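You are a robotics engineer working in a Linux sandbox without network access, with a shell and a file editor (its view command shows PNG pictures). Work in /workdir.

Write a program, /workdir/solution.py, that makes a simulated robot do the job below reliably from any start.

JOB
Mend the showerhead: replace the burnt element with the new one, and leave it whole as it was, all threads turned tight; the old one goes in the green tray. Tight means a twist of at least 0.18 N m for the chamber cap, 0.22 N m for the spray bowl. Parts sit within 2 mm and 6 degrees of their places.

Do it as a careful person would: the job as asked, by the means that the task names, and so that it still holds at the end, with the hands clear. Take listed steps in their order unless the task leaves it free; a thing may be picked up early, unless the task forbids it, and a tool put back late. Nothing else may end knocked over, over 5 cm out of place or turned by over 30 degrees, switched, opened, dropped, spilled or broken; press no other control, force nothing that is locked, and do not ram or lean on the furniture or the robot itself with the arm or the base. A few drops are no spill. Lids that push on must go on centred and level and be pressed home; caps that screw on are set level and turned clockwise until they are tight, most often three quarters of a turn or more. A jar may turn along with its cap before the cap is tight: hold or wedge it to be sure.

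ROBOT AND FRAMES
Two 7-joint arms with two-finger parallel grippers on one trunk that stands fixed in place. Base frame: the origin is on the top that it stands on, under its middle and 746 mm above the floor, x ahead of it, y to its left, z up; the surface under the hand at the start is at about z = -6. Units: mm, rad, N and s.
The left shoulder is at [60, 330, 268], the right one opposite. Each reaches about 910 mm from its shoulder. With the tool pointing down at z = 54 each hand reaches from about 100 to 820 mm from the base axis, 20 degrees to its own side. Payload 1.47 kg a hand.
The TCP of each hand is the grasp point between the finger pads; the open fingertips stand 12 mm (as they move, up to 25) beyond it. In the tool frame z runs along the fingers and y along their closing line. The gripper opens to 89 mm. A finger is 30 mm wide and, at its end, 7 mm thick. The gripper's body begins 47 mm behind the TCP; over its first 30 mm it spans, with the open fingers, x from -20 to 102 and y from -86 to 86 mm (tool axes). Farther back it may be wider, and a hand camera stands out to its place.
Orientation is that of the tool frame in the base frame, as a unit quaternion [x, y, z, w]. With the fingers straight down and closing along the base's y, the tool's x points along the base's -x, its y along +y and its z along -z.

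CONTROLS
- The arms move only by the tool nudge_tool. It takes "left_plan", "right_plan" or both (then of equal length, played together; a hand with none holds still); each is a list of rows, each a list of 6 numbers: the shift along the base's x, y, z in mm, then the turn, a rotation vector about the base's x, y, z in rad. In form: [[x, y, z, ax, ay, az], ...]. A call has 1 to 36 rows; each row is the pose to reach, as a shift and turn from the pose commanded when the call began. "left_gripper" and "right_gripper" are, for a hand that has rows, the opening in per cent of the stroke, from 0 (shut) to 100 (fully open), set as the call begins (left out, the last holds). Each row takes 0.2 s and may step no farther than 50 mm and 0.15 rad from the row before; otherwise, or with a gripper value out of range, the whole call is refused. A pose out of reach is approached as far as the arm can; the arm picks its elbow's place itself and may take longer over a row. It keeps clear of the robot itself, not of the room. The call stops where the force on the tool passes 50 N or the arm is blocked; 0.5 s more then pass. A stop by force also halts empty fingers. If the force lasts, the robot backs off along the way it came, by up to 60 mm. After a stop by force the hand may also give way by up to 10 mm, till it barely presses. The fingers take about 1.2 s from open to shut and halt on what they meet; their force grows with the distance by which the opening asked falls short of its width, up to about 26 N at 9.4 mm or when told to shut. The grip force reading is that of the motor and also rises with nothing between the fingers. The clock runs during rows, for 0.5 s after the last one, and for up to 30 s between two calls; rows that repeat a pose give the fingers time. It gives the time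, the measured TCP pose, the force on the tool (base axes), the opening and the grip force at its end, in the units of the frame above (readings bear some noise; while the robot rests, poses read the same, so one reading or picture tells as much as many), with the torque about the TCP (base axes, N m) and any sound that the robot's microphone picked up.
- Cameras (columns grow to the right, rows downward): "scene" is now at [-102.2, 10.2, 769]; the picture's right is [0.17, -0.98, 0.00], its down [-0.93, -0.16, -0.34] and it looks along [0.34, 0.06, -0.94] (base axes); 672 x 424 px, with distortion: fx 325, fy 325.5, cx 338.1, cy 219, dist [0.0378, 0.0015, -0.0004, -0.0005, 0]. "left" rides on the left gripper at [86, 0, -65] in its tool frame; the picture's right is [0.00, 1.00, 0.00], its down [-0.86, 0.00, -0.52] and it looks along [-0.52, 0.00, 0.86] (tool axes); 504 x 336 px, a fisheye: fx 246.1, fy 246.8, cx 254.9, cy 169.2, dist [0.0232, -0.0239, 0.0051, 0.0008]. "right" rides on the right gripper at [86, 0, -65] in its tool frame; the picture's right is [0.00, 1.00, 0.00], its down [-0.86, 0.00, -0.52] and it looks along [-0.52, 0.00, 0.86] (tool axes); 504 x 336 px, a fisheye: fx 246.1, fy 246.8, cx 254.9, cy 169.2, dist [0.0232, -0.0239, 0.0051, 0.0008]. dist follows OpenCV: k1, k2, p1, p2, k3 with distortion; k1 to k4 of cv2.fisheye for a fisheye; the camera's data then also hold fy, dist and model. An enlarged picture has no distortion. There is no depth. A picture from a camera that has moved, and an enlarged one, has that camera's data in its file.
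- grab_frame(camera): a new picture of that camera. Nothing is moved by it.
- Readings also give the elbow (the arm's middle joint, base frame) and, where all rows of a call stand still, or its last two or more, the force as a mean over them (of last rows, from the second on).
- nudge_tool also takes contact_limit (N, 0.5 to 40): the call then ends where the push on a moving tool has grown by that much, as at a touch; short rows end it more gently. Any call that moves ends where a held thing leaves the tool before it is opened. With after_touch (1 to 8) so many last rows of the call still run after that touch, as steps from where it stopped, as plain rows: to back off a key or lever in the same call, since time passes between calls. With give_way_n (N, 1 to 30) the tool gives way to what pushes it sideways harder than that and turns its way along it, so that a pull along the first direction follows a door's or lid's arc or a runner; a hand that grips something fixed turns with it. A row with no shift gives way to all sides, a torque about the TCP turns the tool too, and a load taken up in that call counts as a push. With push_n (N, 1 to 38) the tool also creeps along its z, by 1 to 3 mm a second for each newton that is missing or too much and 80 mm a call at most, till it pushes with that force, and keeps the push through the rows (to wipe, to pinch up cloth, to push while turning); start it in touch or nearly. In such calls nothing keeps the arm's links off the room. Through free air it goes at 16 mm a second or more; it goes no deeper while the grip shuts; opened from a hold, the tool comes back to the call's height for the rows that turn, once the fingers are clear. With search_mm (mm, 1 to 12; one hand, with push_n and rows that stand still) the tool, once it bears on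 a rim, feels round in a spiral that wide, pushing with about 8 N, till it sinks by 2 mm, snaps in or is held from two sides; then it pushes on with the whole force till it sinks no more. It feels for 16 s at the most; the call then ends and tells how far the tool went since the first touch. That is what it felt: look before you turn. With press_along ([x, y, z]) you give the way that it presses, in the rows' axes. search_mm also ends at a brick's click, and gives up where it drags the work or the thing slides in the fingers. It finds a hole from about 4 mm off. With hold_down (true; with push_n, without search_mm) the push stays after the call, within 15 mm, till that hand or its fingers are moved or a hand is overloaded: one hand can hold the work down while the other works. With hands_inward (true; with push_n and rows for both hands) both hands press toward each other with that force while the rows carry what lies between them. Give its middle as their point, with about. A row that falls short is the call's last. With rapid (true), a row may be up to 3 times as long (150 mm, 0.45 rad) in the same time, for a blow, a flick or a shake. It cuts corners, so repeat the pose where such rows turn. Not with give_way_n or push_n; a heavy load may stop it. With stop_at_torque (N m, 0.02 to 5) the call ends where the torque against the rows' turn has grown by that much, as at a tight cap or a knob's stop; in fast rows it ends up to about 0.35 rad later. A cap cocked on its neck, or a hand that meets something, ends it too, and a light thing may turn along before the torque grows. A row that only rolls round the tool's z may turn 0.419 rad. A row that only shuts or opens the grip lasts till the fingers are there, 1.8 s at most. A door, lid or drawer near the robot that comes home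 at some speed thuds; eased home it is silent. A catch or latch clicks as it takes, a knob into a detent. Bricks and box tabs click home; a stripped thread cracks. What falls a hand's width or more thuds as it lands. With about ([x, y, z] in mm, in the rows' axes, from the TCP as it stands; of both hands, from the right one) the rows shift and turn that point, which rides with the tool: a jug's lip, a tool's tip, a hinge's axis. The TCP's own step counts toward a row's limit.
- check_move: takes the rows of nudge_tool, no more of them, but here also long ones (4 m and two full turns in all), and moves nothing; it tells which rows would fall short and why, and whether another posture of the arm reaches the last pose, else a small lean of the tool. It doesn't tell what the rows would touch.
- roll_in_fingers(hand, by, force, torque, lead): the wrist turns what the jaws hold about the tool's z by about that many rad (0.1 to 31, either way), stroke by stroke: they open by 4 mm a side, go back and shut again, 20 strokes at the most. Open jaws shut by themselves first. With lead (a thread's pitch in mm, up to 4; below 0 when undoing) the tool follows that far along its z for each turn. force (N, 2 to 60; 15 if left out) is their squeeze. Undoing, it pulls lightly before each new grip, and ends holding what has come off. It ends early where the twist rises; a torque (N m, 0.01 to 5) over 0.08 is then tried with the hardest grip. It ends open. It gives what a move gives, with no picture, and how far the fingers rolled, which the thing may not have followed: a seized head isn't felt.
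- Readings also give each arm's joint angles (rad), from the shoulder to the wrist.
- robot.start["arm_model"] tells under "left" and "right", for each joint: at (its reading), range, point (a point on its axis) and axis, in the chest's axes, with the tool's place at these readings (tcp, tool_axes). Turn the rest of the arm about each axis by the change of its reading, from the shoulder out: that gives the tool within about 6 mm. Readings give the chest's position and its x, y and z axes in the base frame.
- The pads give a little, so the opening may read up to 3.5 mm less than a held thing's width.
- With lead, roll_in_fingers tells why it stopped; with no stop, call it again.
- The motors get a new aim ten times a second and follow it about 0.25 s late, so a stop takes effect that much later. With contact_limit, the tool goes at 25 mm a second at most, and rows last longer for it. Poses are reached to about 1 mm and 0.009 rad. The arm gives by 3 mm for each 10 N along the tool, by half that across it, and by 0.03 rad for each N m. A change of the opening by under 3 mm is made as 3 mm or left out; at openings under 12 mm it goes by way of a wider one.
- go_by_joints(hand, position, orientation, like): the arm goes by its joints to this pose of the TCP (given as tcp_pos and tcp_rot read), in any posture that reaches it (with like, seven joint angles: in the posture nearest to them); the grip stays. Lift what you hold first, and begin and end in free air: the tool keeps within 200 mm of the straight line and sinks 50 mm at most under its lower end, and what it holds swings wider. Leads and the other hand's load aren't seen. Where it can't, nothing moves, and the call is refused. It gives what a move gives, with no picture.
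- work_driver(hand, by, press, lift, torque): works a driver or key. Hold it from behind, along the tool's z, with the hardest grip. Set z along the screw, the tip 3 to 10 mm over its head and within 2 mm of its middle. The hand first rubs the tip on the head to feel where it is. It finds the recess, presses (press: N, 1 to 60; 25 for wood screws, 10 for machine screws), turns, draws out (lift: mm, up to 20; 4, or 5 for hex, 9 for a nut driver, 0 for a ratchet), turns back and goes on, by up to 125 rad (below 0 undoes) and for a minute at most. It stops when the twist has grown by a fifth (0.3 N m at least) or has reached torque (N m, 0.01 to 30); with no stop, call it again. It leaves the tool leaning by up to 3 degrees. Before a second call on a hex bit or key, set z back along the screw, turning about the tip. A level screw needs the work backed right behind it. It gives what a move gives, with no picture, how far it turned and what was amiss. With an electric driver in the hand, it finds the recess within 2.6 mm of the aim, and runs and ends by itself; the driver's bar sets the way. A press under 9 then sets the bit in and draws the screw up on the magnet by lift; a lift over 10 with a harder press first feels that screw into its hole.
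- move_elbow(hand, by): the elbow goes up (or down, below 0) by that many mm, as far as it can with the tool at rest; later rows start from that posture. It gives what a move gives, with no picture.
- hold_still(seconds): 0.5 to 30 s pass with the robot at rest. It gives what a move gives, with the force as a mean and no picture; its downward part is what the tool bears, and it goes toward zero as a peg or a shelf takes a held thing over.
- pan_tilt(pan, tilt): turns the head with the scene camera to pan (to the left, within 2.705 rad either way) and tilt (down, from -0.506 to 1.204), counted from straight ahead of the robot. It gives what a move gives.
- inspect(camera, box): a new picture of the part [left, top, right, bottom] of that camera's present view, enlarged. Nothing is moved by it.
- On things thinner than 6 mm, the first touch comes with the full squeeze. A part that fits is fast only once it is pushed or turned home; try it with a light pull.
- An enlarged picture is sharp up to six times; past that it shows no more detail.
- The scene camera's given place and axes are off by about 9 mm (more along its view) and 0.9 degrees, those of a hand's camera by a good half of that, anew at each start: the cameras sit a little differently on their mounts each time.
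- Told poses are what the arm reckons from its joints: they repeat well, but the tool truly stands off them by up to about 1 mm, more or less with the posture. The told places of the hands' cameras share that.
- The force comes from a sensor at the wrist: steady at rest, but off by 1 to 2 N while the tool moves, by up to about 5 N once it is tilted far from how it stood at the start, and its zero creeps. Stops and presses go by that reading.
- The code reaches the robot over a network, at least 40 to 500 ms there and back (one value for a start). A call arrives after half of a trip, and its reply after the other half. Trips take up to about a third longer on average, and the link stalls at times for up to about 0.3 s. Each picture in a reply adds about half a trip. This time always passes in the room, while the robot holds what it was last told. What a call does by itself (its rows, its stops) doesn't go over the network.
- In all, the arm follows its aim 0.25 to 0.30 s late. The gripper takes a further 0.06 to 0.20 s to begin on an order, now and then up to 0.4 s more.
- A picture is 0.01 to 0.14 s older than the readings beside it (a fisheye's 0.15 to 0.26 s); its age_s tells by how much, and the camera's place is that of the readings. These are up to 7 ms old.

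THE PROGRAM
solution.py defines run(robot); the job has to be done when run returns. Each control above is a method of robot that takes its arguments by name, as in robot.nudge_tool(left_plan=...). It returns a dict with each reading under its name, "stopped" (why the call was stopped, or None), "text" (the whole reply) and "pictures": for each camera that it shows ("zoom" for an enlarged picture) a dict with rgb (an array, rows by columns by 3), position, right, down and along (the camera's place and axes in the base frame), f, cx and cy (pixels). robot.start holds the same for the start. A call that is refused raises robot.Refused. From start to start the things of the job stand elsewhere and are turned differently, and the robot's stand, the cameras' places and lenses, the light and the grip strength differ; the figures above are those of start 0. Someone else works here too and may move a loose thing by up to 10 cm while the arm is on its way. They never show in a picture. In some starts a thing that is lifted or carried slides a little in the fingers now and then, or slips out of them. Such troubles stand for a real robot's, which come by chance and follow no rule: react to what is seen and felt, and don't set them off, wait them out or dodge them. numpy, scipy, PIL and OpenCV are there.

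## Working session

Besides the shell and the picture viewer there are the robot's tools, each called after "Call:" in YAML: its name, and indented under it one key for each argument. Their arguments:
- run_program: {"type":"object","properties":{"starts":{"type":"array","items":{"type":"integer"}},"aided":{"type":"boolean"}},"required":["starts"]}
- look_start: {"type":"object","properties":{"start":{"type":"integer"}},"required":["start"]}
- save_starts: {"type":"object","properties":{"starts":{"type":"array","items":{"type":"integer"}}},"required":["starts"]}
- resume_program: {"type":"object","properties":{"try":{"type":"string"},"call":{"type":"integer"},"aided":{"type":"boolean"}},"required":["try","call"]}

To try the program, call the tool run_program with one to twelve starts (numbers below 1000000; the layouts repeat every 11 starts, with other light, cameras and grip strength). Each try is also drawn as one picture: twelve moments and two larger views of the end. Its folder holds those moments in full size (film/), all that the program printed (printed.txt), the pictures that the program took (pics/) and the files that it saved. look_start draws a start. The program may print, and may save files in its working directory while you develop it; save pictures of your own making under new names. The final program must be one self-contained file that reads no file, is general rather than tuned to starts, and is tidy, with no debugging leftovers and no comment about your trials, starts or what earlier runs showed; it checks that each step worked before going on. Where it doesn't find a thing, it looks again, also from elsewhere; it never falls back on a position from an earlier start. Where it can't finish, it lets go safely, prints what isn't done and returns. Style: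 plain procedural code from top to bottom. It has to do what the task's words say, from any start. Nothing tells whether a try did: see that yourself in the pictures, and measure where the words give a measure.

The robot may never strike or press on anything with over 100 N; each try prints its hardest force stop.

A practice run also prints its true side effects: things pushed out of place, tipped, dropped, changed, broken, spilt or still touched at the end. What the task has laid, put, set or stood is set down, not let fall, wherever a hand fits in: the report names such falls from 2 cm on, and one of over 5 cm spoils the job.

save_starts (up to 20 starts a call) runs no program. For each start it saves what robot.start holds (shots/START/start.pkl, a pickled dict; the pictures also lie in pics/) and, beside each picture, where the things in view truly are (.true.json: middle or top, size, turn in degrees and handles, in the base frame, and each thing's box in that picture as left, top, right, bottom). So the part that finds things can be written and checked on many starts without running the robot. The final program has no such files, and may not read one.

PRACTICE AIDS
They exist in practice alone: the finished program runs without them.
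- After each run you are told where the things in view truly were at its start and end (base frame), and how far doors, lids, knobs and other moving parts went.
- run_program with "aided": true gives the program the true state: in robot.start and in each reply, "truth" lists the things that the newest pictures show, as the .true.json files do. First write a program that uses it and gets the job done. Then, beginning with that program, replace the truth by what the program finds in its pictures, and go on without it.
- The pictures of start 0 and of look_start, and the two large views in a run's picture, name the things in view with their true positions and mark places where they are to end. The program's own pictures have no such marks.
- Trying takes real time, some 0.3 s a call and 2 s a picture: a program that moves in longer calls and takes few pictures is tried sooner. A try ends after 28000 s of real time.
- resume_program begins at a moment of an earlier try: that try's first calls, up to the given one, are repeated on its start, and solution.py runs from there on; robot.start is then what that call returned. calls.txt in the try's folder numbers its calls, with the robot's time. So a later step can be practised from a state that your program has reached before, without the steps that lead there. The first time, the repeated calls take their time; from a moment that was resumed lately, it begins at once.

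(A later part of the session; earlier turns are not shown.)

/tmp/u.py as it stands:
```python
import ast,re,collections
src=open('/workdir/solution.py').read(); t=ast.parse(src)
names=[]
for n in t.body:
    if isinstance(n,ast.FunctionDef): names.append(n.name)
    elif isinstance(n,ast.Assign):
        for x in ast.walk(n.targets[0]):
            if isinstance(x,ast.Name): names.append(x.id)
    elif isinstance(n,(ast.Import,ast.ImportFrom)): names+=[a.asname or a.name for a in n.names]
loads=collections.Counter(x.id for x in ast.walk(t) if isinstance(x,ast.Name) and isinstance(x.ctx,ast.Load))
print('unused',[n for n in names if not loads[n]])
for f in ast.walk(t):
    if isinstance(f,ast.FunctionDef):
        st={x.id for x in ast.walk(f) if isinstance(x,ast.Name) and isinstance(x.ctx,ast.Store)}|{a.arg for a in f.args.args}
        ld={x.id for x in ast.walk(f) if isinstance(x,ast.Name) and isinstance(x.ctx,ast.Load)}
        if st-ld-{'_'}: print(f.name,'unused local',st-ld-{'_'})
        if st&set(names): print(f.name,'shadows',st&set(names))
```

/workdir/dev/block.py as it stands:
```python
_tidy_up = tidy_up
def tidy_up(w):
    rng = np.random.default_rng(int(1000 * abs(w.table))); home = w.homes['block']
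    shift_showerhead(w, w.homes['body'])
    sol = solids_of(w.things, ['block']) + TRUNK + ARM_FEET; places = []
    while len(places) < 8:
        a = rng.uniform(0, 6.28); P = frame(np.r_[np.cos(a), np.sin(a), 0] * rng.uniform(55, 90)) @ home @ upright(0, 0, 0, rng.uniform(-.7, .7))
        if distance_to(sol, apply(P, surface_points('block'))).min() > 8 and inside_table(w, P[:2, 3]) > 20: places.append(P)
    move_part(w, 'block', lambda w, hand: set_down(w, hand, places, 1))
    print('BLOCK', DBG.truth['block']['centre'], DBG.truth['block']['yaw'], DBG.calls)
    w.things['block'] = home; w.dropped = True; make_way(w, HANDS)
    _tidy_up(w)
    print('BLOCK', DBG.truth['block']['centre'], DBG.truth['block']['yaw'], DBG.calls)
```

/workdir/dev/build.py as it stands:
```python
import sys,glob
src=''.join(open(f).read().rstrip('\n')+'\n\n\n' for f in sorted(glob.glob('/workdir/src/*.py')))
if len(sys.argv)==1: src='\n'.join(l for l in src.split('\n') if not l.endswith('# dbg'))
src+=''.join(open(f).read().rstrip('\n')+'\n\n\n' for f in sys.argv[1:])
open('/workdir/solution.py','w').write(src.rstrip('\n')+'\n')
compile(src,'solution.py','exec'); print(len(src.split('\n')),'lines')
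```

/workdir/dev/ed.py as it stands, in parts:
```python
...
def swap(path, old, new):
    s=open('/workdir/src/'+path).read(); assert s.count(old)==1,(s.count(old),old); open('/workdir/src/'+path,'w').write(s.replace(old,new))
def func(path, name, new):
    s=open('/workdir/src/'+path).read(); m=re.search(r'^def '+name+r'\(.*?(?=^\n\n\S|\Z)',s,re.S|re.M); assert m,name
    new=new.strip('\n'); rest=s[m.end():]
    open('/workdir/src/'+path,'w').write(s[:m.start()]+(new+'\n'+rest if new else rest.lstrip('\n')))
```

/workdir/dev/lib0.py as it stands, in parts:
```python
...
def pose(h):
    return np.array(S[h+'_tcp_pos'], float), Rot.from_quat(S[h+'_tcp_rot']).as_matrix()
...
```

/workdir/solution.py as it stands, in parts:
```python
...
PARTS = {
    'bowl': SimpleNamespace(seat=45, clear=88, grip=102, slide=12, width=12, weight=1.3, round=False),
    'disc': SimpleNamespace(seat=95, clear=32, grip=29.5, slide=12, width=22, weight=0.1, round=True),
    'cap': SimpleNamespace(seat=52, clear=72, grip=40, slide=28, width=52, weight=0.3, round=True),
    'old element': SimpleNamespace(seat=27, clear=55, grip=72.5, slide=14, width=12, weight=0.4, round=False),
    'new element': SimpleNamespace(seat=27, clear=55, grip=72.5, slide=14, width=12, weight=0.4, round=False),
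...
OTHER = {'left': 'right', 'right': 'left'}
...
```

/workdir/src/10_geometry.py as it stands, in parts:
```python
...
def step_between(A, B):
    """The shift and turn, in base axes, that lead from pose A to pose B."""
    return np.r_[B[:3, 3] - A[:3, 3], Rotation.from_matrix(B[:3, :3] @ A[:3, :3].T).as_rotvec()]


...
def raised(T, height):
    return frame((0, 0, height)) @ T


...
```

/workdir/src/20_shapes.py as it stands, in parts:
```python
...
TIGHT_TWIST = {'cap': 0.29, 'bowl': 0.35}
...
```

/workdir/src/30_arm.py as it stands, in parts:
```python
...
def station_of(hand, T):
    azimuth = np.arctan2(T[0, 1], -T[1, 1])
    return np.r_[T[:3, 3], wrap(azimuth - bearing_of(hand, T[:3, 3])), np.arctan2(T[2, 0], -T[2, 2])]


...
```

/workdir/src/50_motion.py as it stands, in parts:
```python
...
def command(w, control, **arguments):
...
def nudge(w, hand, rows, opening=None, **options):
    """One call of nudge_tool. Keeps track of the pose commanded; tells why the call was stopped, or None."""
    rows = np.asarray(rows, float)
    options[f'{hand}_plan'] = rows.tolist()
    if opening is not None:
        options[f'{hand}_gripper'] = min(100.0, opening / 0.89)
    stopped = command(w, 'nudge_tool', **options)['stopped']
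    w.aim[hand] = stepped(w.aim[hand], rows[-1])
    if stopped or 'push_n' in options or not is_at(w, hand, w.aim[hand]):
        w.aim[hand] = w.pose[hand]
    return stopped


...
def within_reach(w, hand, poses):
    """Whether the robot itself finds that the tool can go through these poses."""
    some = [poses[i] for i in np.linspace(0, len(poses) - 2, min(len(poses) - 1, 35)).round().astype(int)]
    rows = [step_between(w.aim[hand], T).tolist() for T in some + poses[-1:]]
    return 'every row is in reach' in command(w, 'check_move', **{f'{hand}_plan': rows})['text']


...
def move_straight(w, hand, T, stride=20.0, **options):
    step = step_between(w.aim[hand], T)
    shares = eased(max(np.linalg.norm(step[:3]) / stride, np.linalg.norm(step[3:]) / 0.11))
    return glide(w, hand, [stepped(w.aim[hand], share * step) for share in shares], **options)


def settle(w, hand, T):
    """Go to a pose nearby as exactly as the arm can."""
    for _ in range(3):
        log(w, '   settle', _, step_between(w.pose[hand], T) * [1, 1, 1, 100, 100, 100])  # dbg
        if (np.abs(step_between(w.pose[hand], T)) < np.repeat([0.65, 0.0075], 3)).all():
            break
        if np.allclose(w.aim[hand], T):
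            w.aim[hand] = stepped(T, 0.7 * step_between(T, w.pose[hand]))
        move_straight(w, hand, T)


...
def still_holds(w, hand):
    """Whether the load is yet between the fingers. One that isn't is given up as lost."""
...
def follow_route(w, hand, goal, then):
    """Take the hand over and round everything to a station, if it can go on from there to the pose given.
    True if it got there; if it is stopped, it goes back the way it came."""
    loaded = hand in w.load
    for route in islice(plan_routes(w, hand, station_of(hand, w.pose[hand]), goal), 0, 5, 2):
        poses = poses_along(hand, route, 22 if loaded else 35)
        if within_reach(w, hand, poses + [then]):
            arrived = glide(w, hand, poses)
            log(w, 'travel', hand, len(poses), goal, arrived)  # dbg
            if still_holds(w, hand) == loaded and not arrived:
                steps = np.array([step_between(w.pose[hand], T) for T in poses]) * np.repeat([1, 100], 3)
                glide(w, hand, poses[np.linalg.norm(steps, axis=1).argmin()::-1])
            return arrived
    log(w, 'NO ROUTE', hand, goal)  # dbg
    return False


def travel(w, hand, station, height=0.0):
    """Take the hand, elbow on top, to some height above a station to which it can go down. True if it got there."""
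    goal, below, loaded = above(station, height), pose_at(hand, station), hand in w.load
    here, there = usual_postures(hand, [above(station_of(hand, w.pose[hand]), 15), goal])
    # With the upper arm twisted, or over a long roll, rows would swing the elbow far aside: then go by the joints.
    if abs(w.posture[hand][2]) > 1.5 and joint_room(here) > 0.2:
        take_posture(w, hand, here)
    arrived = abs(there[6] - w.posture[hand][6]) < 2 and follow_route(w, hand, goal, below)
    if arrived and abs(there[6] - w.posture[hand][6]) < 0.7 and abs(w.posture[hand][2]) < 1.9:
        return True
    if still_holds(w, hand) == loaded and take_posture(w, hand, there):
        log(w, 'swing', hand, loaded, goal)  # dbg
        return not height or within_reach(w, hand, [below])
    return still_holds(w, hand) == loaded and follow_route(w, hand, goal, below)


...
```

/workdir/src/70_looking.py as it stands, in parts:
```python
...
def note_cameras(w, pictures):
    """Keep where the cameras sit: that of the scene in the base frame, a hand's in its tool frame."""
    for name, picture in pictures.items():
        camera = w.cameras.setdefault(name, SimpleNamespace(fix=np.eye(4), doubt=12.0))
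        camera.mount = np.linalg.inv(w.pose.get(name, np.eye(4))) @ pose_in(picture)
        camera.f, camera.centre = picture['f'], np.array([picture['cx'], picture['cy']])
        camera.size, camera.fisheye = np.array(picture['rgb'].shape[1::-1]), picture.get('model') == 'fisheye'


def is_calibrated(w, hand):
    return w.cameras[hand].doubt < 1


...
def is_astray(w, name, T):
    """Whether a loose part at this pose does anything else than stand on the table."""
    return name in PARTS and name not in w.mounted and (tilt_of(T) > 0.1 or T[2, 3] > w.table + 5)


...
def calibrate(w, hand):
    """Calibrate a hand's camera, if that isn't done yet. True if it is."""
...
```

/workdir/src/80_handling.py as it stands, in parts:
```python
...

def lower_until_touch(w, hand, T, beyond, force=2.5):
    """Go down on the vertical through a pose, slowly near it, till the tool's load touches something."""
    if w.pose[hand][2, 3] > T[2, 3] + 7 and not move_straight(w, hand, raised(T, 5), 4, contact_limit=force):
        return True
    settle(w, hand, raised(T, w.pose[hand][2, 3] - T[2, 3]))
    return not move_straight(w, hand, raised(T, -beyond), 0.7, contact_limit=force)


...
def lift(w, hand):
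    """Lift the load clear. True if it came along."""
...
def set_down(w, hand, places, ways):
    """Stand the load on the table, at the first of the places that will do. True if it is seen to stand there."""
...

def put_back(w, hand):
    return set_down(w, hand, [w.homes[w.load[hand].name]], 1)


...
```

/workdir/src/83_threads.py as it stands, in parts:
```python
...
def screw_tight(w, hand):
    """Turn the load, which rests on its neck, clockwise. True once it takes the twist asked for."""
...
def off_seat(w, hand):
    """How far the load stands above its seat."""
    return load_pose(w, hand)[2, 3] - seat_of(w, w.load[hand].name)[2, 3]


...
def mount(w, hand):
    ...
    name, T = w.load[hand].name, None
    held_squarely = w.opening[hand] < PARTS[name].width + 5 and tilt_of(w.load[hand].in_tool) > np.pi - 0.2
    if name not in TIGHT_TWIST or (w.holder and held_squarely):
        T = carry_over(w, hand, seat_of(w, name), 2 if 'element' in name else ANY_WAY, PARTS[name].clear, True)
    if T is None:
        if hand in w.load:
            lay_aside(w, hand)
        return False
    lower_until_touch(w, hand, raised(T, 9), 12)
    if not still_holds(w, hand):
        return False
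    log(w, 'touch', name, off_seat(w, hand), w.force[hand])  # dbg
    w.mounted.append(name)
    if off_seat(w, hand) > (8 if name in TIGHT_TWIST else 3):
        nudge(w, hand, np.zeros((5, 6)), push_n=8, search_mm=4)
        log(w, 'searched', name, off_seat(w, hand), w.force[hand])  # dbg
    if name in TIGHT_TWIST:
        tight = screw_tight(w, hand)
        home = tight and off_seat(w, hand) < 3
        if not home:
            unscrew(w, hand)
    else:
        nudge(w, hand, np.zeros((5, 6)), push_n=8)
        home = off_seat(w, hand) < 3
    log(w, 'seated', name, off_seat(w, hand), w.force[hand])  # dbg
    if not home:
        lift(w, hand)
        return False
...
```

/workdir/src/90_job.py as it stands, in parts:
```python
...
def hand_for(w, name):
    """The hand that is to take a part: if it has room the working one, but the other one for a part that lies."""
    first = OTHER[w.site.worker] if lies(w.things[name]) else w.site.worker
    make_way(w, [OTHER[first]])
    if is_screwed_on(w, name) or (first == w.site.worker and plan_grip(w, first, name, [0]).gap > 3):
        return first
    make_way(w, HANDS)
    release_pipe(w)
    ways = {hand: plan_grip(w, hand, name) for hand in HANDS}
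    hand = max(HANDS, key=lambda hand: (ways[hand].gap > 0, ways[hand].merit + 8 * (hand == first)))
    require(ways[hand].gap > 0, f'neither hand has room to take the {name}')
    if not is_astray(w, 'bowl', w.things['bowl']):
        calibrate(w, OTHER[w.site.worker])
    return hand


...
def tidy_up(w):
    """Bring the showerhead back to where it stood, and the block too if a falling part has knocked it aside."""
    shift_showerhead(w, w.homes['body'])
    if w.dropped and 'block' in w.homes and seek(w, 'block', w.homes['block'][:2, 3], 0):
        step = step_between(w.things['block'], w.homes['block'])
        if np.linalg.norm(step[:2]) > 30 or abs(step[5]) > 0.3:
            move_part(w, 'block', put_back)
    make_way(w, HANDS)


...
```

```bash
cd /workdir && cat > /tmp/e.py <<'E'
exec(open('/workdir/dev/ed.py').read())
swap('50_motion.py', """    if arrived and abs(there[6] - w.posture[hand][6]) < 0.7 and abs(w.posture[hand][2]) < 1.9:
        return True
""", """    posture = w.posture[hand]
    if arrived and abs(there[6] - posture[6]) < 0.7 and abs(posture[2]) < 1.9 and abs(posture[0]) < 2.8:
        return True
""")
swap('50_motion.py', """        if within_reach(w, hand, poses + [then]):""", """        if len(poses) < 150 and within_reach(w, hand, poses + [then]):""")
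swap('50_motion.py', """    stopped = command(w, 'nudge_tool', **options)['stopped']
""", """    stopped = command(w, 'nudge_tool', **options)['stopped']
    w.touched = 'touch' in str(stopped)
""")
func('80_handling.py','lower_until_touch','''def lower_until_touch(w, hand, T, beyond, force=2.5):
    """Go down on the vertical through a pose, slowly near it. True if the tool's load touches something."""
    if w.pose[hand][2, 3] < T[2, 3] + 7 or move_straight(w, hand, raised(T, 5), 4, contact_limit=force):
        settle(w, hand, raised(T, w.pose[hand][2, 3] - T[2, 3]))
        move_straight(w, hand, raised(T, -beyond), 0.7, contact_limit=force)
    return w.touched
''')
func('80_handling.py','put_back','''def is_out_of_place(w, name):
    step = step_between(w.things[name], w.homes[name])
    return np.linalg.norm(step[:2]) > 30 or abs(step[5]) > 0.3


def put_back(w, hand):
    """Stand the load where it was at first. True if so; a grip that has no room there is given up for another."""
    load = w.load[hand]
    stands = set_down(w, hand, [w.homes[load.name], load.origin], 1)
    w.barred.append(station_of(hand, load.origin @ np.linalg.inv(load.in_tool)))
    return stands and not is_out_of_place(w, load.name)
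''')
swap('90_job.py', """        step = step_between(w.things['block'], w.homes['block'])
        if np.linalg.norm(step[:2]) > 30 or abs(step[5]) > 0.3:
""", """        if is_out_of_place(w, 'block'):
""")
swap('83_threads.py', """    lower_until_touch(w, hand, raised(T, 9), 12)
    if not still_holds(w, hand):
        return False
""", """    touched = lower_until_touch(w, hand, raised(T, 9), 12)
    if not still_holds(w, hand):
        return False
    if not touched and off_seat(w, hand) > 3:
        w.barred.append(station_of(hand, T))
        lift(w, hand)
        return False
""")
swap('83_threads.py', """    if name in TIGHT_TWIST:
        tight = screw_tight(w, hand)
        home = tight and off_seat(w, hand) < 3
""", """    if name in TIGHT_TWIST and off_seat(w, hand) < 12:
        home = screw_tight(w, hand) and off_seat(w, hand) < 3
""")
E
python3 /tmp/e.py; grep -n "JOINT_LOW\b.*=\|JOINT_HIGH.*=\|JOINT_SENSE.*=\|^REST" src/30_arm.py src/40_plan.py; sed -n '/^PARTS/,/^$/p' src/20_shapes.py; grep -n "stopped" dev/dbg.py | head; grep -h "> nudge_tool" runs/04*/log.txt | sed 's/.*> nudge_tool //; s/[0-9.]\+/N/g' | cut -c1-110 | sort | uniq -c | sort -rn | head -20
```

```text
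src/30_arm.py:6:JOINT_SENSE = {'left': np.array([-1.0, 1, -1, 1, -1, 1, -1]), 'right': np.ones(7)}
src/30_arm.py:7:JOINT_LOW = np.array([-3.054, -2.024, -3.054, -0.052, -3.054, -1.658, -3.054])
src/30_arm.py:8:JOINT_HIGH = np.array([3.054, 2.059, 3.054, 3.159, 3.054, 3.106, 3.054])
src/30_arm.py:94:    return np.nan_to_num(np.minimum(postures - JOINT_LOW, JOINT_HIGH - postures).min(-1), nan=-1)
src/40_plan.py:9:REST = {'left': np.array([310.0, 500, 400, 0, 0]), 'right': np.array([310.0, -500, 400, 0, 0])}
PARTS = {
    'bowl': SimpleNamespace(seat=45, clear=88, grip=102, slide=12, width=12, weight=1.3, round=False),
    'disc': SimpleNamespace(seat=95, clear=32, grip=29.5, slide=12, width=22, weight=0.1, round=True),
    'cap': SimpleNamespace(seat=52, clear=72, grip=40, slide=28, width=52, weight=0.3, round=True),
    'old element': SimpleNamespace(seat=27, clear=55, grip=72.5, slide=14, width=12, weight=0.4, round=False),
    'new element': SimpleNamespace(seat=27, clear=55, grip=72.5, slide=14, width=12, weight=0.4, round=False),
    'block': SimpleNamespace(seat=0, clear=40, grip=27, slide=10, width=60, weight=0.3, round=False),
}
TIGHT_TWIST = {'cap': 0.29, 'bowl': 0.35}
THREAD_PITCH = 4.0

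    317 stopped in row N (right hand): touch
     49 stopped in row N (right hand): the torque grew by the amount asked; the commanded pose is now the measured one
     42 right hand out of reach, approached as far as the arm can: row N (row N: joint N at its end (N is at the shoul
     24 right hand out of reach, approached as far as the arm can: row N (row N: joint N, N at its end (N is at the sh
     20 stopped in row N (left hand): touch
     10 left hand out of reach, approached as far as the arm can: row N (row N: the arm would meet the robot's body; s
      5 the right tool went since the first touch: [N, -N, -N] | stopped in row N (right hand): it sank and bears agai
      3 stopped in row N (right hand): the held thing left the tool; the commanded pose is now the measured one
      2 the right tool went since the first touch: [-N, -N, -N]
      2 stopped in row N (left hand): the torque grew by the amount asked; the commanded pose is now the measured one
      2 left hand out of reach, approached as far as the arm can: row N (row N: the arm would meet the other arm; shor
      1 the right tool went since the first touch: [N, N, N]
      1 the right tool went since the first touch: [N, -N, -N]
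      1 the right tool went since the first touch: [-N, N, -N]
      1 stopped in row N (left hand): the held thing left the tool; the commanded pose is now the measured one
      1 right hand out of reach, approached as far as the arm can: row N, N, N, N (row N: joint N at its end (N is at 
      1 right hand out of reach, approached as far as the arm can: row N (row N: the arm would meet the robot's body; 
      1 right hand out of reach, approached as far as the arm can: row N (row N: the arm would meet the other arm; sho
      1 left hand out of reach, approached as far as the arm can: row N (row N: joint N at its end (N is at the should
```

```bash
cd /workdir && grep -c "out of reach" runs/04*/log.txt | grep -v ":0"; grep -rh "touch" runs/00*/printed.txt | cut -c1-160 | sort | uniq | head -8; grep -n "text" dev/dbg.py | head -5
```

```text
runs/040_start76/log.txt:2
runs/040_start79/log.txt:1
runs/042_start108/log.txt:1
runs/043_start109/log.txt:11
runs/043_start116/log.txt:67
25:        if 'leant' in r['text']: print('LEANT', DBG.calls, control, [l for l in r['text'].split('\n') if 'leant' in l][0][:70])
36:    ex = [l for l in r['text'].split('\n') if not l.startswith(('left_', 'right_', 'clock', 'chest', 'head', 'stops so far')) and 'joints allow' not in l]
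37:    if ex and control not in ('inspect', 'grab_frame') and 'every row is in reach' not in r['text']: log(w, '     >', control, ' | '.join(ex).replace("the force on the tool changed by as much as was asked; the commanded pose now lies on the row's line, as far along as the tool got", 'touch')[:300])
```

```bash
cd /workdir && cat > /tmp/e.py <<'E'
exec(open('/workdir/dev/ed.py').read())
swap('50_motion.py', """    w.touched = 'touch' in str(stopped)
""", """    w.touched = 'force on the tool' in str(stopped)
""")
swap('83_threads.py', """        w.barred.append(station_of(hand, T))
        lift(w, hand)
""", """        w.barred.append(station_of(hand, T))
        move_straight(w, hand, raised(T, PARTS[name].clear), 5)
""")
swap('90_job.py', """    if not is_astray(w, 'bowl', w.things['bowl']):
        calibrate(w, OTHER[w.site.worker])
""", """    other = OTHER[w.site.worker]
    if not is_astray(w, 'bowl', w.things['bowl']) and not w.cameras[other].tried:
        calibrate(w, other)
""")
swap('70_looking.py', "SimpleNamespace(fix=np.eye(4), doubt=12.0))", "SimpleNamespace(fix=np.eye(4), doubt=12.0, tried=False))")
swap('70_looking.py', """    for _ in range(3):
        if is_calibrated(w, hand) or fit_camera""", """    w.cameras[hand].tried = True
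    for _ in range(3):
        if is_calibrated(w, hand) or fit_camera""")
E
python3 /tmp/e.py; grep -rh "as much as" runs/00*/printed.txt | cut -c1-200 | sort | uniq | head -4; python3 dev/build.py dev/dbg.py dev/block.py && python3 /tmp/u.py; grep -n "def withdraw" -A8 solution.py | head -3
```

```text
       ["right joints allow a turn about the tool's z of: [4.538, -2.269]", "stopped in row 3 (right hand): the force on the tool changed by as much as was asked; the commanded pose now lies on the ro
move t=104.5 right p=[ 330.5 -279.3  101.6] az=-180.0 z=[-0.004  0.002 -1.   ] F=[-0.7, -0.4, -1.8] T=[0.06, -0.09, 0.0] w=11.9 g=26.1 q7=-2.658 stop=stopped in row 1 (right hand): the force on the to
move t=18.0 right p=[175.7  53.3 136.5] az=167.9 z=[-0.002  0.004 -1.   ] F=[-0.6, -0.3, 0.9] T=[0.0, -0.01, -0.01] w=39.7 g=0.0 q=[2.806, -0.827, -1.393, 2.365, -0.906, 1.162, -0.974] stop=stopped in
move t=203.9 right p=[ 300.1 -419.8   36.8] az=-179.9 z=[ 0.004  0.002 -1.   ] F=[-0.3, 0.0, 0.3] T=[0.0, 0.01, -0.01] w=51.6 g=25.3 q7=-2.841 stop=stopped in row 6 (right hand): the force on the tool
2282 lines
unused ['run']
log unused local {'w'}
2141:def withdraw(w):
2142-    """Free the hands and take them away. A part that is on the body stays there, any other goes on the table."""
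2143-    for hand, load in list(w.load.items()):
```

Call:
run_program:
  starts: [116,117,119,120,121,122]
  aided: true

```text
start 116: the program ran to its end; ended at 1044 s after 544 calls; force stops 0; side effects: none; picture: runs/044_start116/film.png
truly, at the start (base frame, mm): showerhead body middle [176.0, 152.0, 22.0], turned -60.0 degrees; new element middle [178.0, 2.0, 22.0], turned 89.0 degrees; spray bowl middle [195.0, 118.0, 80.0], turned -60.0 degrees; green tray top [50.0, -175.0, -5.0], turned -119.0 degrees; showerhead leaflet middle [443.0, -52.0, 123.0], turned -92.0 degrees; small wooden block middle [236.0, -142.0, -2.0], turned -93.0 degrees
truly, at the end (base frame, mm): showerhead body middle [175.0, 151.0, 22.0], turned -61.0 degrees; spray bowl middle [194.0, 118.0, 80.0], turned -61.0 degrees; burnt element middle [45.0, -172.0, 9.0], turned -98.0 degrees; green tray top [50.0, -175.0, -5.0], turned -119.0 degrees
BLOCK [285.0, -193.0, -2.0] -88.0 510
MOVED block [ 49. -51.] 1000.3
BLOCK [235.0, -141.0, -2.0] -92.0 543
The showerhead is mended.
END new [ 0  0 58]t0 bowl[ 0  1 89]t0 old t 95 (17, 24, 508) (131, 280) cpu 52

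start 117: the program ran to its end; ended at 891 s after 553 calls; force stops 0; side effects: none; picture: runs/044_start117/film.png
truly, at the start (base frame, mm): showerhead body middle [165.0, 142.0, 23.0], turned -52.0 degrees; new element middle [104.0, -15.0, 23.0], turned 155.0 degrees; spray bowl middle [189.0, 111.0, 81.0], turned -52.0 degrees; green tray top [74.0, -152.0, -4.0], turned -104.0 degrees; showerhead leaflet middle [388.0, 128.0, 124.0], turned -88.0 degrees; small wooden block middle [213.0, -25.0, -1.0], turned -88.0 degrees; tray middle [74.0, -152.0, 6.0], turned -104.0 degrees
truly, at the end (base frame, mm): showerhead body middle [164.0, 142.0, 23.0], turned -53.0 degrees; spray bowl middle [187.0, 111.0, 81.0], turned -51.0 degrees; burnt element middle [72.0, -146.0, 10.0], turned 99.0 degrees; green tray top [73.0, -147.0, -4.0], turned -105.0 degrees
BLOCK [198.0, -91.0, -1.0] -97.0 496
MOVED block [-16. -67.] 827.5
BLOCK [214.0, -26.0, -1.0] -88.0 552
The showerhead is mended.
END new [ 0  1 58]t0 bowl[ 0  0 89]t0 old t 95 (23, 21, 166) (135, 260) cpu 55

start 119: the program ran to its end; ended at 1454 s after 704 calls; force stops 0; side effects: none; picture: runs/044_start119/film.png
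truly, at the start (base frame, mm): showerhead body middle [122.0, -173.0, 22.0], turned -91.0 degrees; new element middle [229.0, -469.0, 22.0], turned 48.0 degrees; spray bowl middle [121.0, -211.0, 81.0], turned -91.0 degrees; green tray top [90.0, -531.0, -5.0], turned -89.0 degrees; showerhead leaflet middle [433.0, -107.0, 124.0], turned -78.0 degrees
truly, at the end (base frame, mm): showerhead body middle [130.0, -167.0, 22.0], turned -92.0 degrees; new element middle [128.0, -206.0, 49.0], turned 88.0 degrees; spray bowl middle [128.0, -206.0, 81.0], turned -94.0 degrees; burnt element middle [95.0, -529.0, 10.0], turned 74.0 degrees; green tray top [92.0, -526.0, -5.0], turned -88.0 degrees; small wooden block middle [211.0, -362.0, -2.0], turned -94.0 degrees
BLOCK [272.0, -363.0, -2.0] -125.0 543
MOVED block [63. -0.] 1170.7
SLID block [2.33 0.48 1.97] 4 1438.4
BLOCK [211.0, -362.0, -2.0] -94.0 703
The showerhead is mended.
END new [-1 -1 58]t0 bowl[-1 -1 90]t0 old t 95 (22, 22, 374) (195, 552) cpu 67

start 120: the program ran to its end; ended at 873 s after 515 calls; force stops 0; side effects: shower holder was pushed out of place; picture: runs/044_start120/film.png
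truly, at the start (base frame, mm): showerhead body middle [147.0, -132.0, 26.0], turned 90.0 degrees; new element middle [140.0, 18.0, 26.0], turned 32.0 degrees; spray bowl middle [147.0, -93.0, 84.0], turned 90.0 degrees; green tray top [193.0, 136.0, -1.0], turned 55.0 degrees
truly, at the end (base frame, mm): showerhead body middle [147.0, -133.0, 26.0], turned 89.0 degrees; spray bowl middle [148.0, -94.0, 84.0], turned 90.0 degrees; burnt element middle [198.0, 136.0, 13.0], turned -58.0 degrees; green tray top [193.0, 136.0, -1.0], turned 55.0 degrees
SLID bowl [0.2  0.38 8.6 ] 0 672.4
Stopped: there is no place to set down the block.
The showerhead is mended.
END new [-1  1 58]t0 bowl[ 0  1 89]t0 old t 95 (11, 15, 505) (79, 259) cpu 60

start 121: the program ran to its end; ended at 775 s after 470 calls; force stops 0; side effects: none; picture: runs/044_start121/film.png
truly, at the start (base frame, mm): showerhead body middle [184.0, 90.0, 25.0], turned -102.0 degrees; new element middle [287.0, 79.0, 25.0], turned -155.0 degrees; spray bowl middle [176.0, 53.0, 83.0], turned -102.0 degrees; green tray top [107.0, -146.0, -2.0], turned -124.0 degrees; showerhead leaflet middle [458.0, 41.0, 126.0], turned -102.0 degrees; small wooden block middle [236.0, -103.0, 1.0], turned -97.0 degrees; tray middle [107.0, -146.0, 8.0], turned -124.0 degrees
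truly, at the end (base frame, mm): showerhead body middle [182.0, 90.0, 25.0], turned -102.0 degrees; new element middle [175.0, 53.0, 52.0], turned -102.0 degrees; spray bowl middle [175.0, 52.0, 83.0], turned -98.0 degrees; burnt element middle [106.0, -143.0, 12.0], turned -102.0 degrees; green tray top [107.0, -146.0, -2.0], turned -124.0 degrees
BLOCK [266.0, -182.0, 1.0] -127.0 432
MOVED block [ 30. -79.] 735.4
BLOCK [235.0, -102.0, 1.0] -97.0 469
The showerhead is mended.
END new [ 1  1 58]t0 bowl[ 1  0 89]t0 old t 95 (22, 21, 414) (181, 234) cpu 43

start 122: the program ran to its end; ended at 861 s after 519 calls; force stops 0; side effects: none; picture: runs/044_start122/film.png
truly, at the start (base frame, mm): showerhead body middle [159.0, 169.0, 29.0], turned -87.0 degrees; new element middle [149.0, -9.0, 29.0], turned -130.0 degrees; spray bowl middle [162.0, 130.0, 88.0], turned -87.0 degrees; green tray top [42.0, -146.0, 2.0], turned -136.0 degrees; showerhead leaflet middle [465.0, 109.0, 131.0], turned -105.0 degrees; small wooden block middle [224.0, -88.0, 5.0], turned -97.0 degrees
truly, at the end (base frame, mm): showerhead body middle [159.0, 168.0, 29.0], turned -87.0 degrees; spray bowl middle [161.0, 130.0, 88.0], turned -85.0 degrees; burnt element middle [39.0, -147.0, 17.0], turned 114.0 degrees; green tray top [42.0, -146.0, 2.0], turned -136.0 degrees
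BLOCK [167.0, -79.0, 5.0] -108.0 484
MOVED block [-58.   9.] 826.4
BLOCK [224.0, -87.0, 5.0] -96.0 518
The showerhead is mended.
END new [ 0  0 58]t0 bowl[ 0  0 90]t0 old t 95 (29, 21, 516) (150, 263) cpu 49
```

```bash
cd /workdir && python3 dev/build.py && python3 /tmp/u.py; awk 'length>120' solution.py | wc -l; grep -n "dbg\|truth\|open(\|DBG\|log(" solution.py; python3 -m pyflakes solution.py 2>&1 | head; cp solution.py dev/cand_045.py
```

```text
2163 lines
unused ['run']
0
1176:    image = cv2.GaussianBlur(np.log(picture['rgb'].astype(np.float32) + 25), (0, 0), 0.8)
python3.13: No module named pyflakes
```

Call:
run_program:
  starts: [123,124,125,126,127,128,129,130,131,132,133,134]

```text
start 123: the program ran to its end; ended at 830 s after 488 calls; force stops 0; side effects: none; picture: runs/045_start123/film.png
truly, at the start (base frame, mm): showerhead body middle [137.0, 131.0, 24.0], turned -102.0 degrees; new element middle [341.0, -84.0, 24.0], turned 23.0 degrees; spray bowl middle [129.0, 94.0, 82.0], turned -102.0 degrees; green tray top [60.0, -163.0, -3.0], turned -120.0 degrees; showerhead leaflet middle [439.0, 200.0, 125.0], turned -97.0 degrees; small wooden block middle [233.0, -58.0, 0.0], turned -92.0 degrees
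truly, at the end (base frame, mm): showerhead body middle [136.0, 133.0, 24.0], turned -102.0 degrees; new element middle [128.0, 95.0, 51.0], turned 77.0 degrees; spray bowl middle [128.0, 95.0, 82.0], turned -101.0 degrees; burnt element middle [61.0, -165.0, 11.0], turned -53.0 degrees; green tray top [60.0, -163.0, -3.0], turned -120.0 degrees
The showerhead is mended.

start 124: the program ran to its end; ended at 787 s after 457 calls; force stops 0; side effects: none; picture: runs/045_start124/film.png
truly, at the start (base frame, mm): showerhead body middle [125.0, 134.0, 30.0], turned -89.0 degrees; new element middle [141.0, -9.0, 30.0], turned -161.0 degrees; spray bowl middle [126.0, 96.0, 88.0], turned -89.0 degrees; green tray top [9.0, -147.0, 3.0], turned -94.0 degrees; showerhead leaflet middle [460.0, 124.0, 131.0], turned -100.0 degrees; small wooden block middle [204.0, -76.0, 6.0], turned -96.0 degrees
truly, at the end (base frame, mm): showerhead body middle [124.0, 134.0, 30.0], turned -89.0 degrees; new element middle [124.0, 96.0, 57.0], turned -89.0 degrees; spray bowl middle [125.0, 96.0, 89.0], turned -88.0 degrees; burnt element middle [2.0, -146.0, 17.0], turned 106.0 degrees; green tray top [6.0, -142.0, 3.0], turned -96.0 degrees
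The showerhead is mended.

start 125: the program ran to its end; ended at 1023 s after 523 calls; force stops 0; side effects: none; picture: runs/045_start125/film.png
truly, at the start (base frame, mm): showerhead body middle [223.0, 275.0, 30.0], turned -137.0 degrees; new element middle [370.0, -56.0, 30.0], turned -91.0 degrees; spray bowl middle [194.0, 249.0, 88.0], turned -137.0 degrees; green tray top [139.0, -124.0, 3.0], turned -92.0 degrees; showerhead leaflet middle [484.0, 226.0, 131.0], turned -95.0 degrees; small wooden block middle [246.0, 11.0, 6.0], turned -96.0 degrees; tray middle [139.0, -124.0, 13.0], turned -92.0 degrees
truly, at the end (base frame, mm): showerhead body middle [222.0, 275.0, 30.0], turned -138.0 degrees; new element middle [193.0, 249.0, 57.0], turned -138.0 degrees; spray bowl middle [193.0, 249.0, 88.0], turned -136.0 degrees; burnt element middle [141.0, -123.0, 17.0], turned 90.0 degrees; green tray top [139.0, -124.0, 3.0], turned -92.0 degrees
The showerhead is mended.

start 126: the program ran to its end; ended at 734 s after 415 calls; force stops 0; side effects: none; picture: runs/045_start126/film.png
truly, at the start (base frame, mm): showerhead body middle [172.0, 202.0, 30.0], turned -88.0 degrees; new element middle [44.0, 118.0, 30.0], turned -129.0 degrees; spray bowl middle [174.0, 164.0, 89.0], turned -88.0 degrees; green tray top [86.0, -144.0, 3.0], turned -62.0 degrees; showerhead leaflet middle [424.0, 138.0, 132.0], turned -78.0 degrees; small wooden block middle [205.0, -11.0, 6.0], turned -96.0 degrees
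truly, at the end (base frame, mm): showerhead body middle [172.0, 203.0, 30.0], turned -89.0 degrees; new element middle [173.0, 164.0, 57.0], turned -88.0 degrees; spray bowl middle [173.0, 164.0, 89.0], turned -91.0 degrees; burnt element middle [93.0, -142.0, 17.0], turned -45.0 degrees; green tray top [91.0, -148.0, 3.0], turned -63.0 degrees
The showerhead is mended.

start 127: the program ran to its end; ended at 881 s after 454 calls; force stops 0; side effects: none; picture: runs/045_start127/film.png
truly, at the start (base frame, mm): showerhead body middle [176.0, 152.0, 24.0], turned -60.0 degrees; new element middle [178.0, 2.0, 24.0], turned 89.0 degrees; spray bowl middle [195.0, 118.0, 82.0], turned -60.0 degrees; green tray top [50.0, -175.0, -3.0], turned -119.0 degrees; showerhead leaflet middle [443.0, -52.0, 125.0], turned -92.0 degrees; small wooden block middle [236.0, -142.0, 0.0], turned -93.0 degrees
truly, at the end (base frame, mm): showerhead body middle [175.0, 152.0, 24.0], turned -61.0 degrees; spray bowl middle [194.0, 119.0, 82.0], turned -61.0 degrees; burnt element middle [45.0, -177.0, 11.0], turned -75.0 degrees; green tray top [49.0, -173.0, -3.0], turned -120.0 degrees
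The showerhead is mended.

start 128: the program ran to its end; ended at 931 s after 478 calls; force stops 0; side effects: none; picture: runs/045_start128/film.png
truly, at the start (base frame, mm): showerhead body middle [165.0, 142.0, 22.0], turned -52.0 degrees; new element middle [104.0, -15.0, 22.0], turned 155.0 degrees; spray bowl middle [189.0, 111.0, 80.0], turned -52.0 degrees; green tray top [74.0, -152.0, -5.0], turned -104.0 degrees; showerhead leaflet middle [388.0, 127.0, 123.0], turned -88.0 degrees; small wooden block middle [213.0, -25.0, -2.0], turned -89.0 degrees
truly, at the end (base frame, mm): showerhead body middle [165.0, 143.0, 22.0], turned -53.0 degrees; new element middle [188.0, 113.0, 49.0], turned 126.0 degrees; spray bowl middle [189.0, 112.0, 80.0], turned -51.0 degrees; burnt element middle [69.0, -148.0, 9.0], turned 93.0 degrees; green tray top [73.0, -146.0, -5.0], turned -105.0 degrees
The showerhead is mended.

start 129: the program ran to its end; ended at 826 s after 499 calls; force stops 0; side effects: none; picture: runs/045_start129/film.png
truly, at the start (base frame, mm): showerhead body middle [104.0, 179.0, 26.0], turned -88.0 degrees; new element middle [193.0, 37.0, 26.0], turned 49.0 degrees; spray bowl middle [106.0, 140.0, 85.0], turned -88.0 degrees; green tray top [85.0, -127.0, -1.0], turned -86.0 degrees; showerhead leaflet middle [385.0, 37.0, 128.0], turned -85.0 degrees; small wooden block middle [213.0, -81.0, 2.0], turned -84.0 degrees
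truly, at the end (base frame, mm): showerhead body middle [121.0, 180.0, 26.0], turned -102.0 degrees; new element middle [113.0, 142.0, 53.0], turned 79.0 degrees; spray bowl middle [113.0, 142.0, 85.0], turned -99.0 degrees; burnt element middle [80.0, -127.0, 14.0], turned 94.0 degrees; green tray top [85.0, -130.0, -1.0], turned -86.0 degrees
The showerhead is mended.

start 130: the program ran to its end; ended at 1241 s after 598 calls; force stops 0; side effects: none; picture: runs/045_start130/film.png
truly, at the start (base frame, mm): showerhead body middle [122.0, -173.0, 22.0], turned -91.0 degrees; new element middle [229.0, -469.0, 22.0], turned 48.0 degrees; spray bowl middle [121.0, -211.0, 80.0], turned -91.0 degrees; green tray top [90.0, -531.0, -5.0], turned -89.0 degrees; showerhead leaflet middle [433.0, -107.0, 123.0], turned -78.0 degrees; small wooden block middle [209.0, -362.0, -2.0], turned -94.0 degrees
truly, at the end (base frame, mm): showerhead body middle [132.0, -168.0, 22.0], turned -96.0 degrees; new element middle [128.0, -206.0, 49.0], turned 85.0 degrees; spray bowl middle [127.0, -206.0, 80.0], turned -94.0 degrees; burnt element middle [103.0, -519.0, 9.0], turned 67.0 degrees; green tray top [92.0, -526.0, -5.0], turned -88.0 degrees; small wooden block middle [209.0, -362.0, -2.0], turned -94.0 degrees
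The showerhead is mended.

start 131: the program ran to its end; ended at 865 s after 464 calls; force stops 0; side effects: none; picture: runs/045_start131/film.png
truly, at the start (base frame, mm): showerhead body middle [147.0, -132.0, 23.0], turned 90.0 degrees; new element middle [140.0, 18.0, 23.0], turned 32.0 degrees; spray bowl middle [147.0, -93.0, 81.0], turned 90.0 degrees; green tray top [193.0, 136.0, -4.0], turned 55.0 degrees; tray middle [193.0, 136.0, 6.0], turned 55.0 degrees
truly, at the end (base frame, mm): showerhead body middle [146.0, -132.0, 23.0], turned 89.0 degrees; spray bowl middle [147.0, -94.0, 82.0], turned 93.0 degrees; burnt element middle [199.0, 136.0, 10.0], turned -58.0 degrees; green tray top [193.0, 136.0, -4.0], turned 55.0 degrees
The showerhead is mended.

start 132: the program ran to its end; ended at 712 s after 396 calls; force stops 0; side effects: none; picture: runs/045_start132/film.png
truly, at the start (base frame, mm): showerhead body middle [184.0, 90.0, 28.0], turned -102.0 degrees; new element middle [287.0, 79.0, 28.0], turned -155.0 degrees; spray bowl middle [176.0, 53.0, 87.0], turned -102.0 degrees; green tray top [107.0, -146.0, 1.0], turned -124.0 degrees; showerhead leaflet middle [458.0, 41.0, 130.0], turned -102.0 degrees; small wooden block middle [236.0, -103.0, 4.0], turned -97.0 degrees
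truly, at the end (base frame, mm): showerhead body middle [183.0, 90.0, 28.0], turned -102.0 degrees; new element middle [175.0, 53.0, 55.0], turned -102.0 degrees; spray bowl middle [175.0, 52.0, 87.0], turned -100.0 degrees; burnt element middle [104.0, -142.0, 15.0], turned -111.0 degrees; green tray top [107.0, -146.0, 1.0], turned -124.0 degrees
The showerhead is mended.

start 133: the program ran to its end; ended at 982 s after 458 calls; force stops 0; side effects: none; picture: runs/045_start133/film.png
truly, at the start (base frame, mm): showerhead body middle [159.0, 169.0, 28.0], turned -86.0 degrees; new element middle [149.0, -9.0, 28.0], turned -130.0 degrees; spray bowl middle [162.0, 130.0, 87.0], turned -86.0 degrees; green tray top [42.0, -146.0, 1.0], turned -136.0 degrees; showerhead leaflet middle [465.0, 109.0, 130.0], turned -105.0 degrees; small wooden block middle [224.0, -88.0, 4.0], turned -97.0 degrees
truly, at the end (base frame, mm): showerhead body middle [160.0, 169.0, 28.0], turned -88.0 degrees; spray bowl middle [161.0, 131.0, 87.0], turned -86.0 degrees; burnt element middle [40.0, -147.0, 16.0], turned -69.0 degrees; green tray top [42.0, -146.0, 1.0], turned -136.0 degrees
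The showerhead is mended.

start 134: the program ran to its end; ended at 847 s after 471 calls; force stops 0; side effects: none; picture: runs/045_start134/film.png
truly, at the start (base frame, mm): showerhead body middle [137.0, 131.0, 30.0], turned -102.0 degrees; new element middle [341.0, -84.0, 30.0], turned 23.0 degrees; spray bowl middle [129.0, 94.0, 89.0], turned -102.0 degrees; green tray top [60.0, -163.0, 3.0], turned -120.0 degrees; showerhead leaflet middle [439.0, 200.0, 132.0], turned -97.0 degrees; small wooden block middle [233.0, -58.0, 6.0], turned -92.0 degrees
truly, at the end (base frame, mm): showerhead body middle [137.0, 132.0, 30.0], turned -103.0 degrees; new element middle [128.0, 94.0, 57.0], turned 77.0 degrees; spray bowl middle [128.0, 94.0, 89.0], turned -109.0 degrees; burnt element middle [62.0, -162.0, 18.0], turned -52.0 degrees; green tray top [60.0, -163.0, 3.0], turned -120.0 degrees
The showerhead is mended.
```

View /workdir/runs/045_start134/film.png

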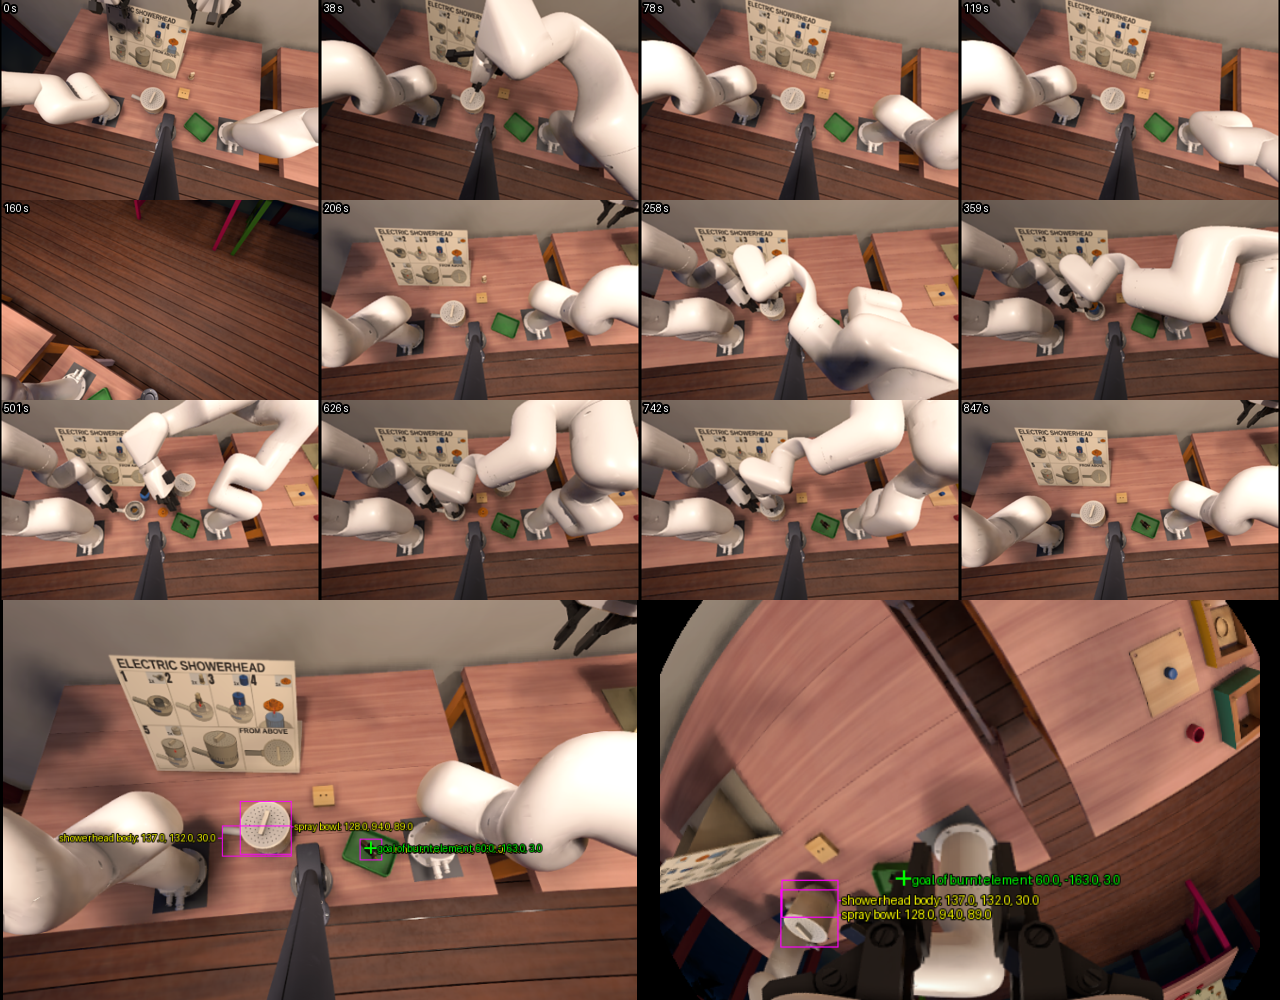

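```bash
cd /workdir && for s in 116 117 121; do grep "do up\|tight" runs/044_start$s/log.txt | tail -9 | cut -c1-100; echo; done; grep -h " tight " runs/03[5-9]*/log.txt runs/04*/log.txt | awk '{print $5}' | sort -n | uniq -c | tr '\n' ' '; tail -50 runs/045_start134/calls.txt | tr '\n' ';'
```

```text
442  862.6 do up 7.6 [0.2 2.7 3. ] -0.02 [193.4 120.1 137.1]
451  881.5 do up 9.01 [0.  0.2 0.7] -0.12 [193.5 120.  135.9]
452  882.9 do up 9.05 [-0.4 -0.1  0.6] 0.12 [193.2 120.1 135.8]
453  884.4 do up 9.1 [0.  0.1 0.5] 0.14 [193.1 120.2 135.8]
454  885.8 do up 9.15 [ 0.1 -0.1  0.5] 0.23 [193.  120.2 135.8]
455  887.3 do up 9.2 [ 0.  -0.2  0.3] 0.23 [192.5 120.1 135.8]
456  888.7 do up 9.24 [-1.   0.2  0.1] 0.31 [192.6 120.2 135.7]
457  890.2 do up 9.29 [-0.9  0.2  0.3] 0.33 [192.7 120.2 135.7]
458  891.7 tight 9.29 0.39 [-0.8  0.5  0.4]

424  697.0 do up 4.61 [-1.1  1.6  3.6] 0.02 [205.3 141.6 140.8]
430  715.1 do up 7.74 [-0.3  2.5  3.5] 0.02 [205.3 141.2 138.8]
436  729.1 do up 9.04 [0.1 0.5 0.9] -0.14 [204.8 141.4 137.8]
437  730.3 do up 9.08 [0.1 0.6 0.6] 0.15 [204.6 141.5 137.8]
438  731.5 do up 9.13 [0.3 0.2 0.8] 0.18 [204.6 141.5 137.7]
439  732.6 do up 9.17 [-0.1  0.2  0.3] 0.23 [204.6 141.5 137.7]
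440  733.8 do up 9.22 [0.2 0.  0.5] 0.27 [204.5 141.6 137.7]
441  735.0 do up 9.27 [-0.4 -0.2  0.4] 0.32 [204.4 141.6 137.7]
442  736.1 tight 9.27 0.37 [-1.9 -0.5  0.7]

360  592.5 do up 1.11 [-0.2  1.   3.6] 0.05 [173.8  52.2 145.5]
369  615.0 do up 4.25 [-1.1  1.7  3.5] 0.05 [174.5  52.6 142.7]
375  636.1 do up 7.39 [-1.   3.2  2.7] 0.02 [174.3  52.5 140.3]
384  653.6 do up 9.02 [-0.3  0.4  1.3] -0.13 [173.4  51.8 139.3]
385  654.7 do up 9.06 [-0.2  0.4  0.6] 0.16 [173.3  51.9 139.3]
386  655.9 do up 9.11 [-0.4 -0.1  0.7] 0.18 [173.3  51.9 139.2]
387  657.1 do up 9.16 [-0.7  0.2  0.6] 0.25 [173.2  52.  139.2]
388  658.3 do up 9.21 [-0.6 -0.1  0.4] 0.29 [173.1  52.1 139.2]
389  659.4 tight 9.21 0.35 [-0.6 -0.1  0.7]

     11 0.29      15 0.3      18 0.31       4 0.32       9 0.33      10 0.35       8 0.36       8 0.37      13 0.38      11 0.39       1 0.4       1 0.41 422 772.5 s nudge_tool;423 773.7 s nudge_tool;424 775.6 s nudge_tool;425 783.0 s nudge_tool;426 784.3 s nudge_tool;427 785.6 s nudge_tool;428 786.9 s nudge_tool;429 788.2 s nudge_tool;430 789.5 s nudge_tool;431 790.8 s nudge_tool;432 792.0 s nudge_tool;433 793.3 s nudge_tool;434 794.6 s nudge_tool;435 795.9 s nudge_tool;436 797.2 s nudge_tool;437 799.1 s nudge_tool;438 799.2 s inspect;439 802.0 s go_by_joints;440 803.2 s go_by_joints;441 804.5 s go_by_joints;442 807.7 s go_by_joints;443 808.9 s nudge_tool;444 810.8 s nudge_tool;445 812.2 s go_by_joints;446 814.8 s go_by_joints;447 815.7 s nudge_tool;448 815.9 s check_move;449 816.0 s check_move;450 816.1 s check_move;451 818.5 s go_by_joints;452 820.1 s go_by_joints;453 822.4 s go_by_joints;454 824.0 s go_by_joints;455 824.1 s check_move;456 824.2 s inspect;457 825.7 s nudge_tool;458 828.2 s nudge_tool;459 829.6 s nudge_tool;460 830.9 s nudge_tool;461 832.4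 s nudge_tool;462 832.5 s check_move;463 834.7 s nudge_tool;464 836.0 s nudge_tool;465 837.9 s nudge_tool;466 838.0 s inspect;467 840.8 s go_by_joints;468 842.1 s go_by_joints;469 843.3 s go_by_joints;470 845.4 s go_by_joints;471 846.9 s go_by_joints;
```

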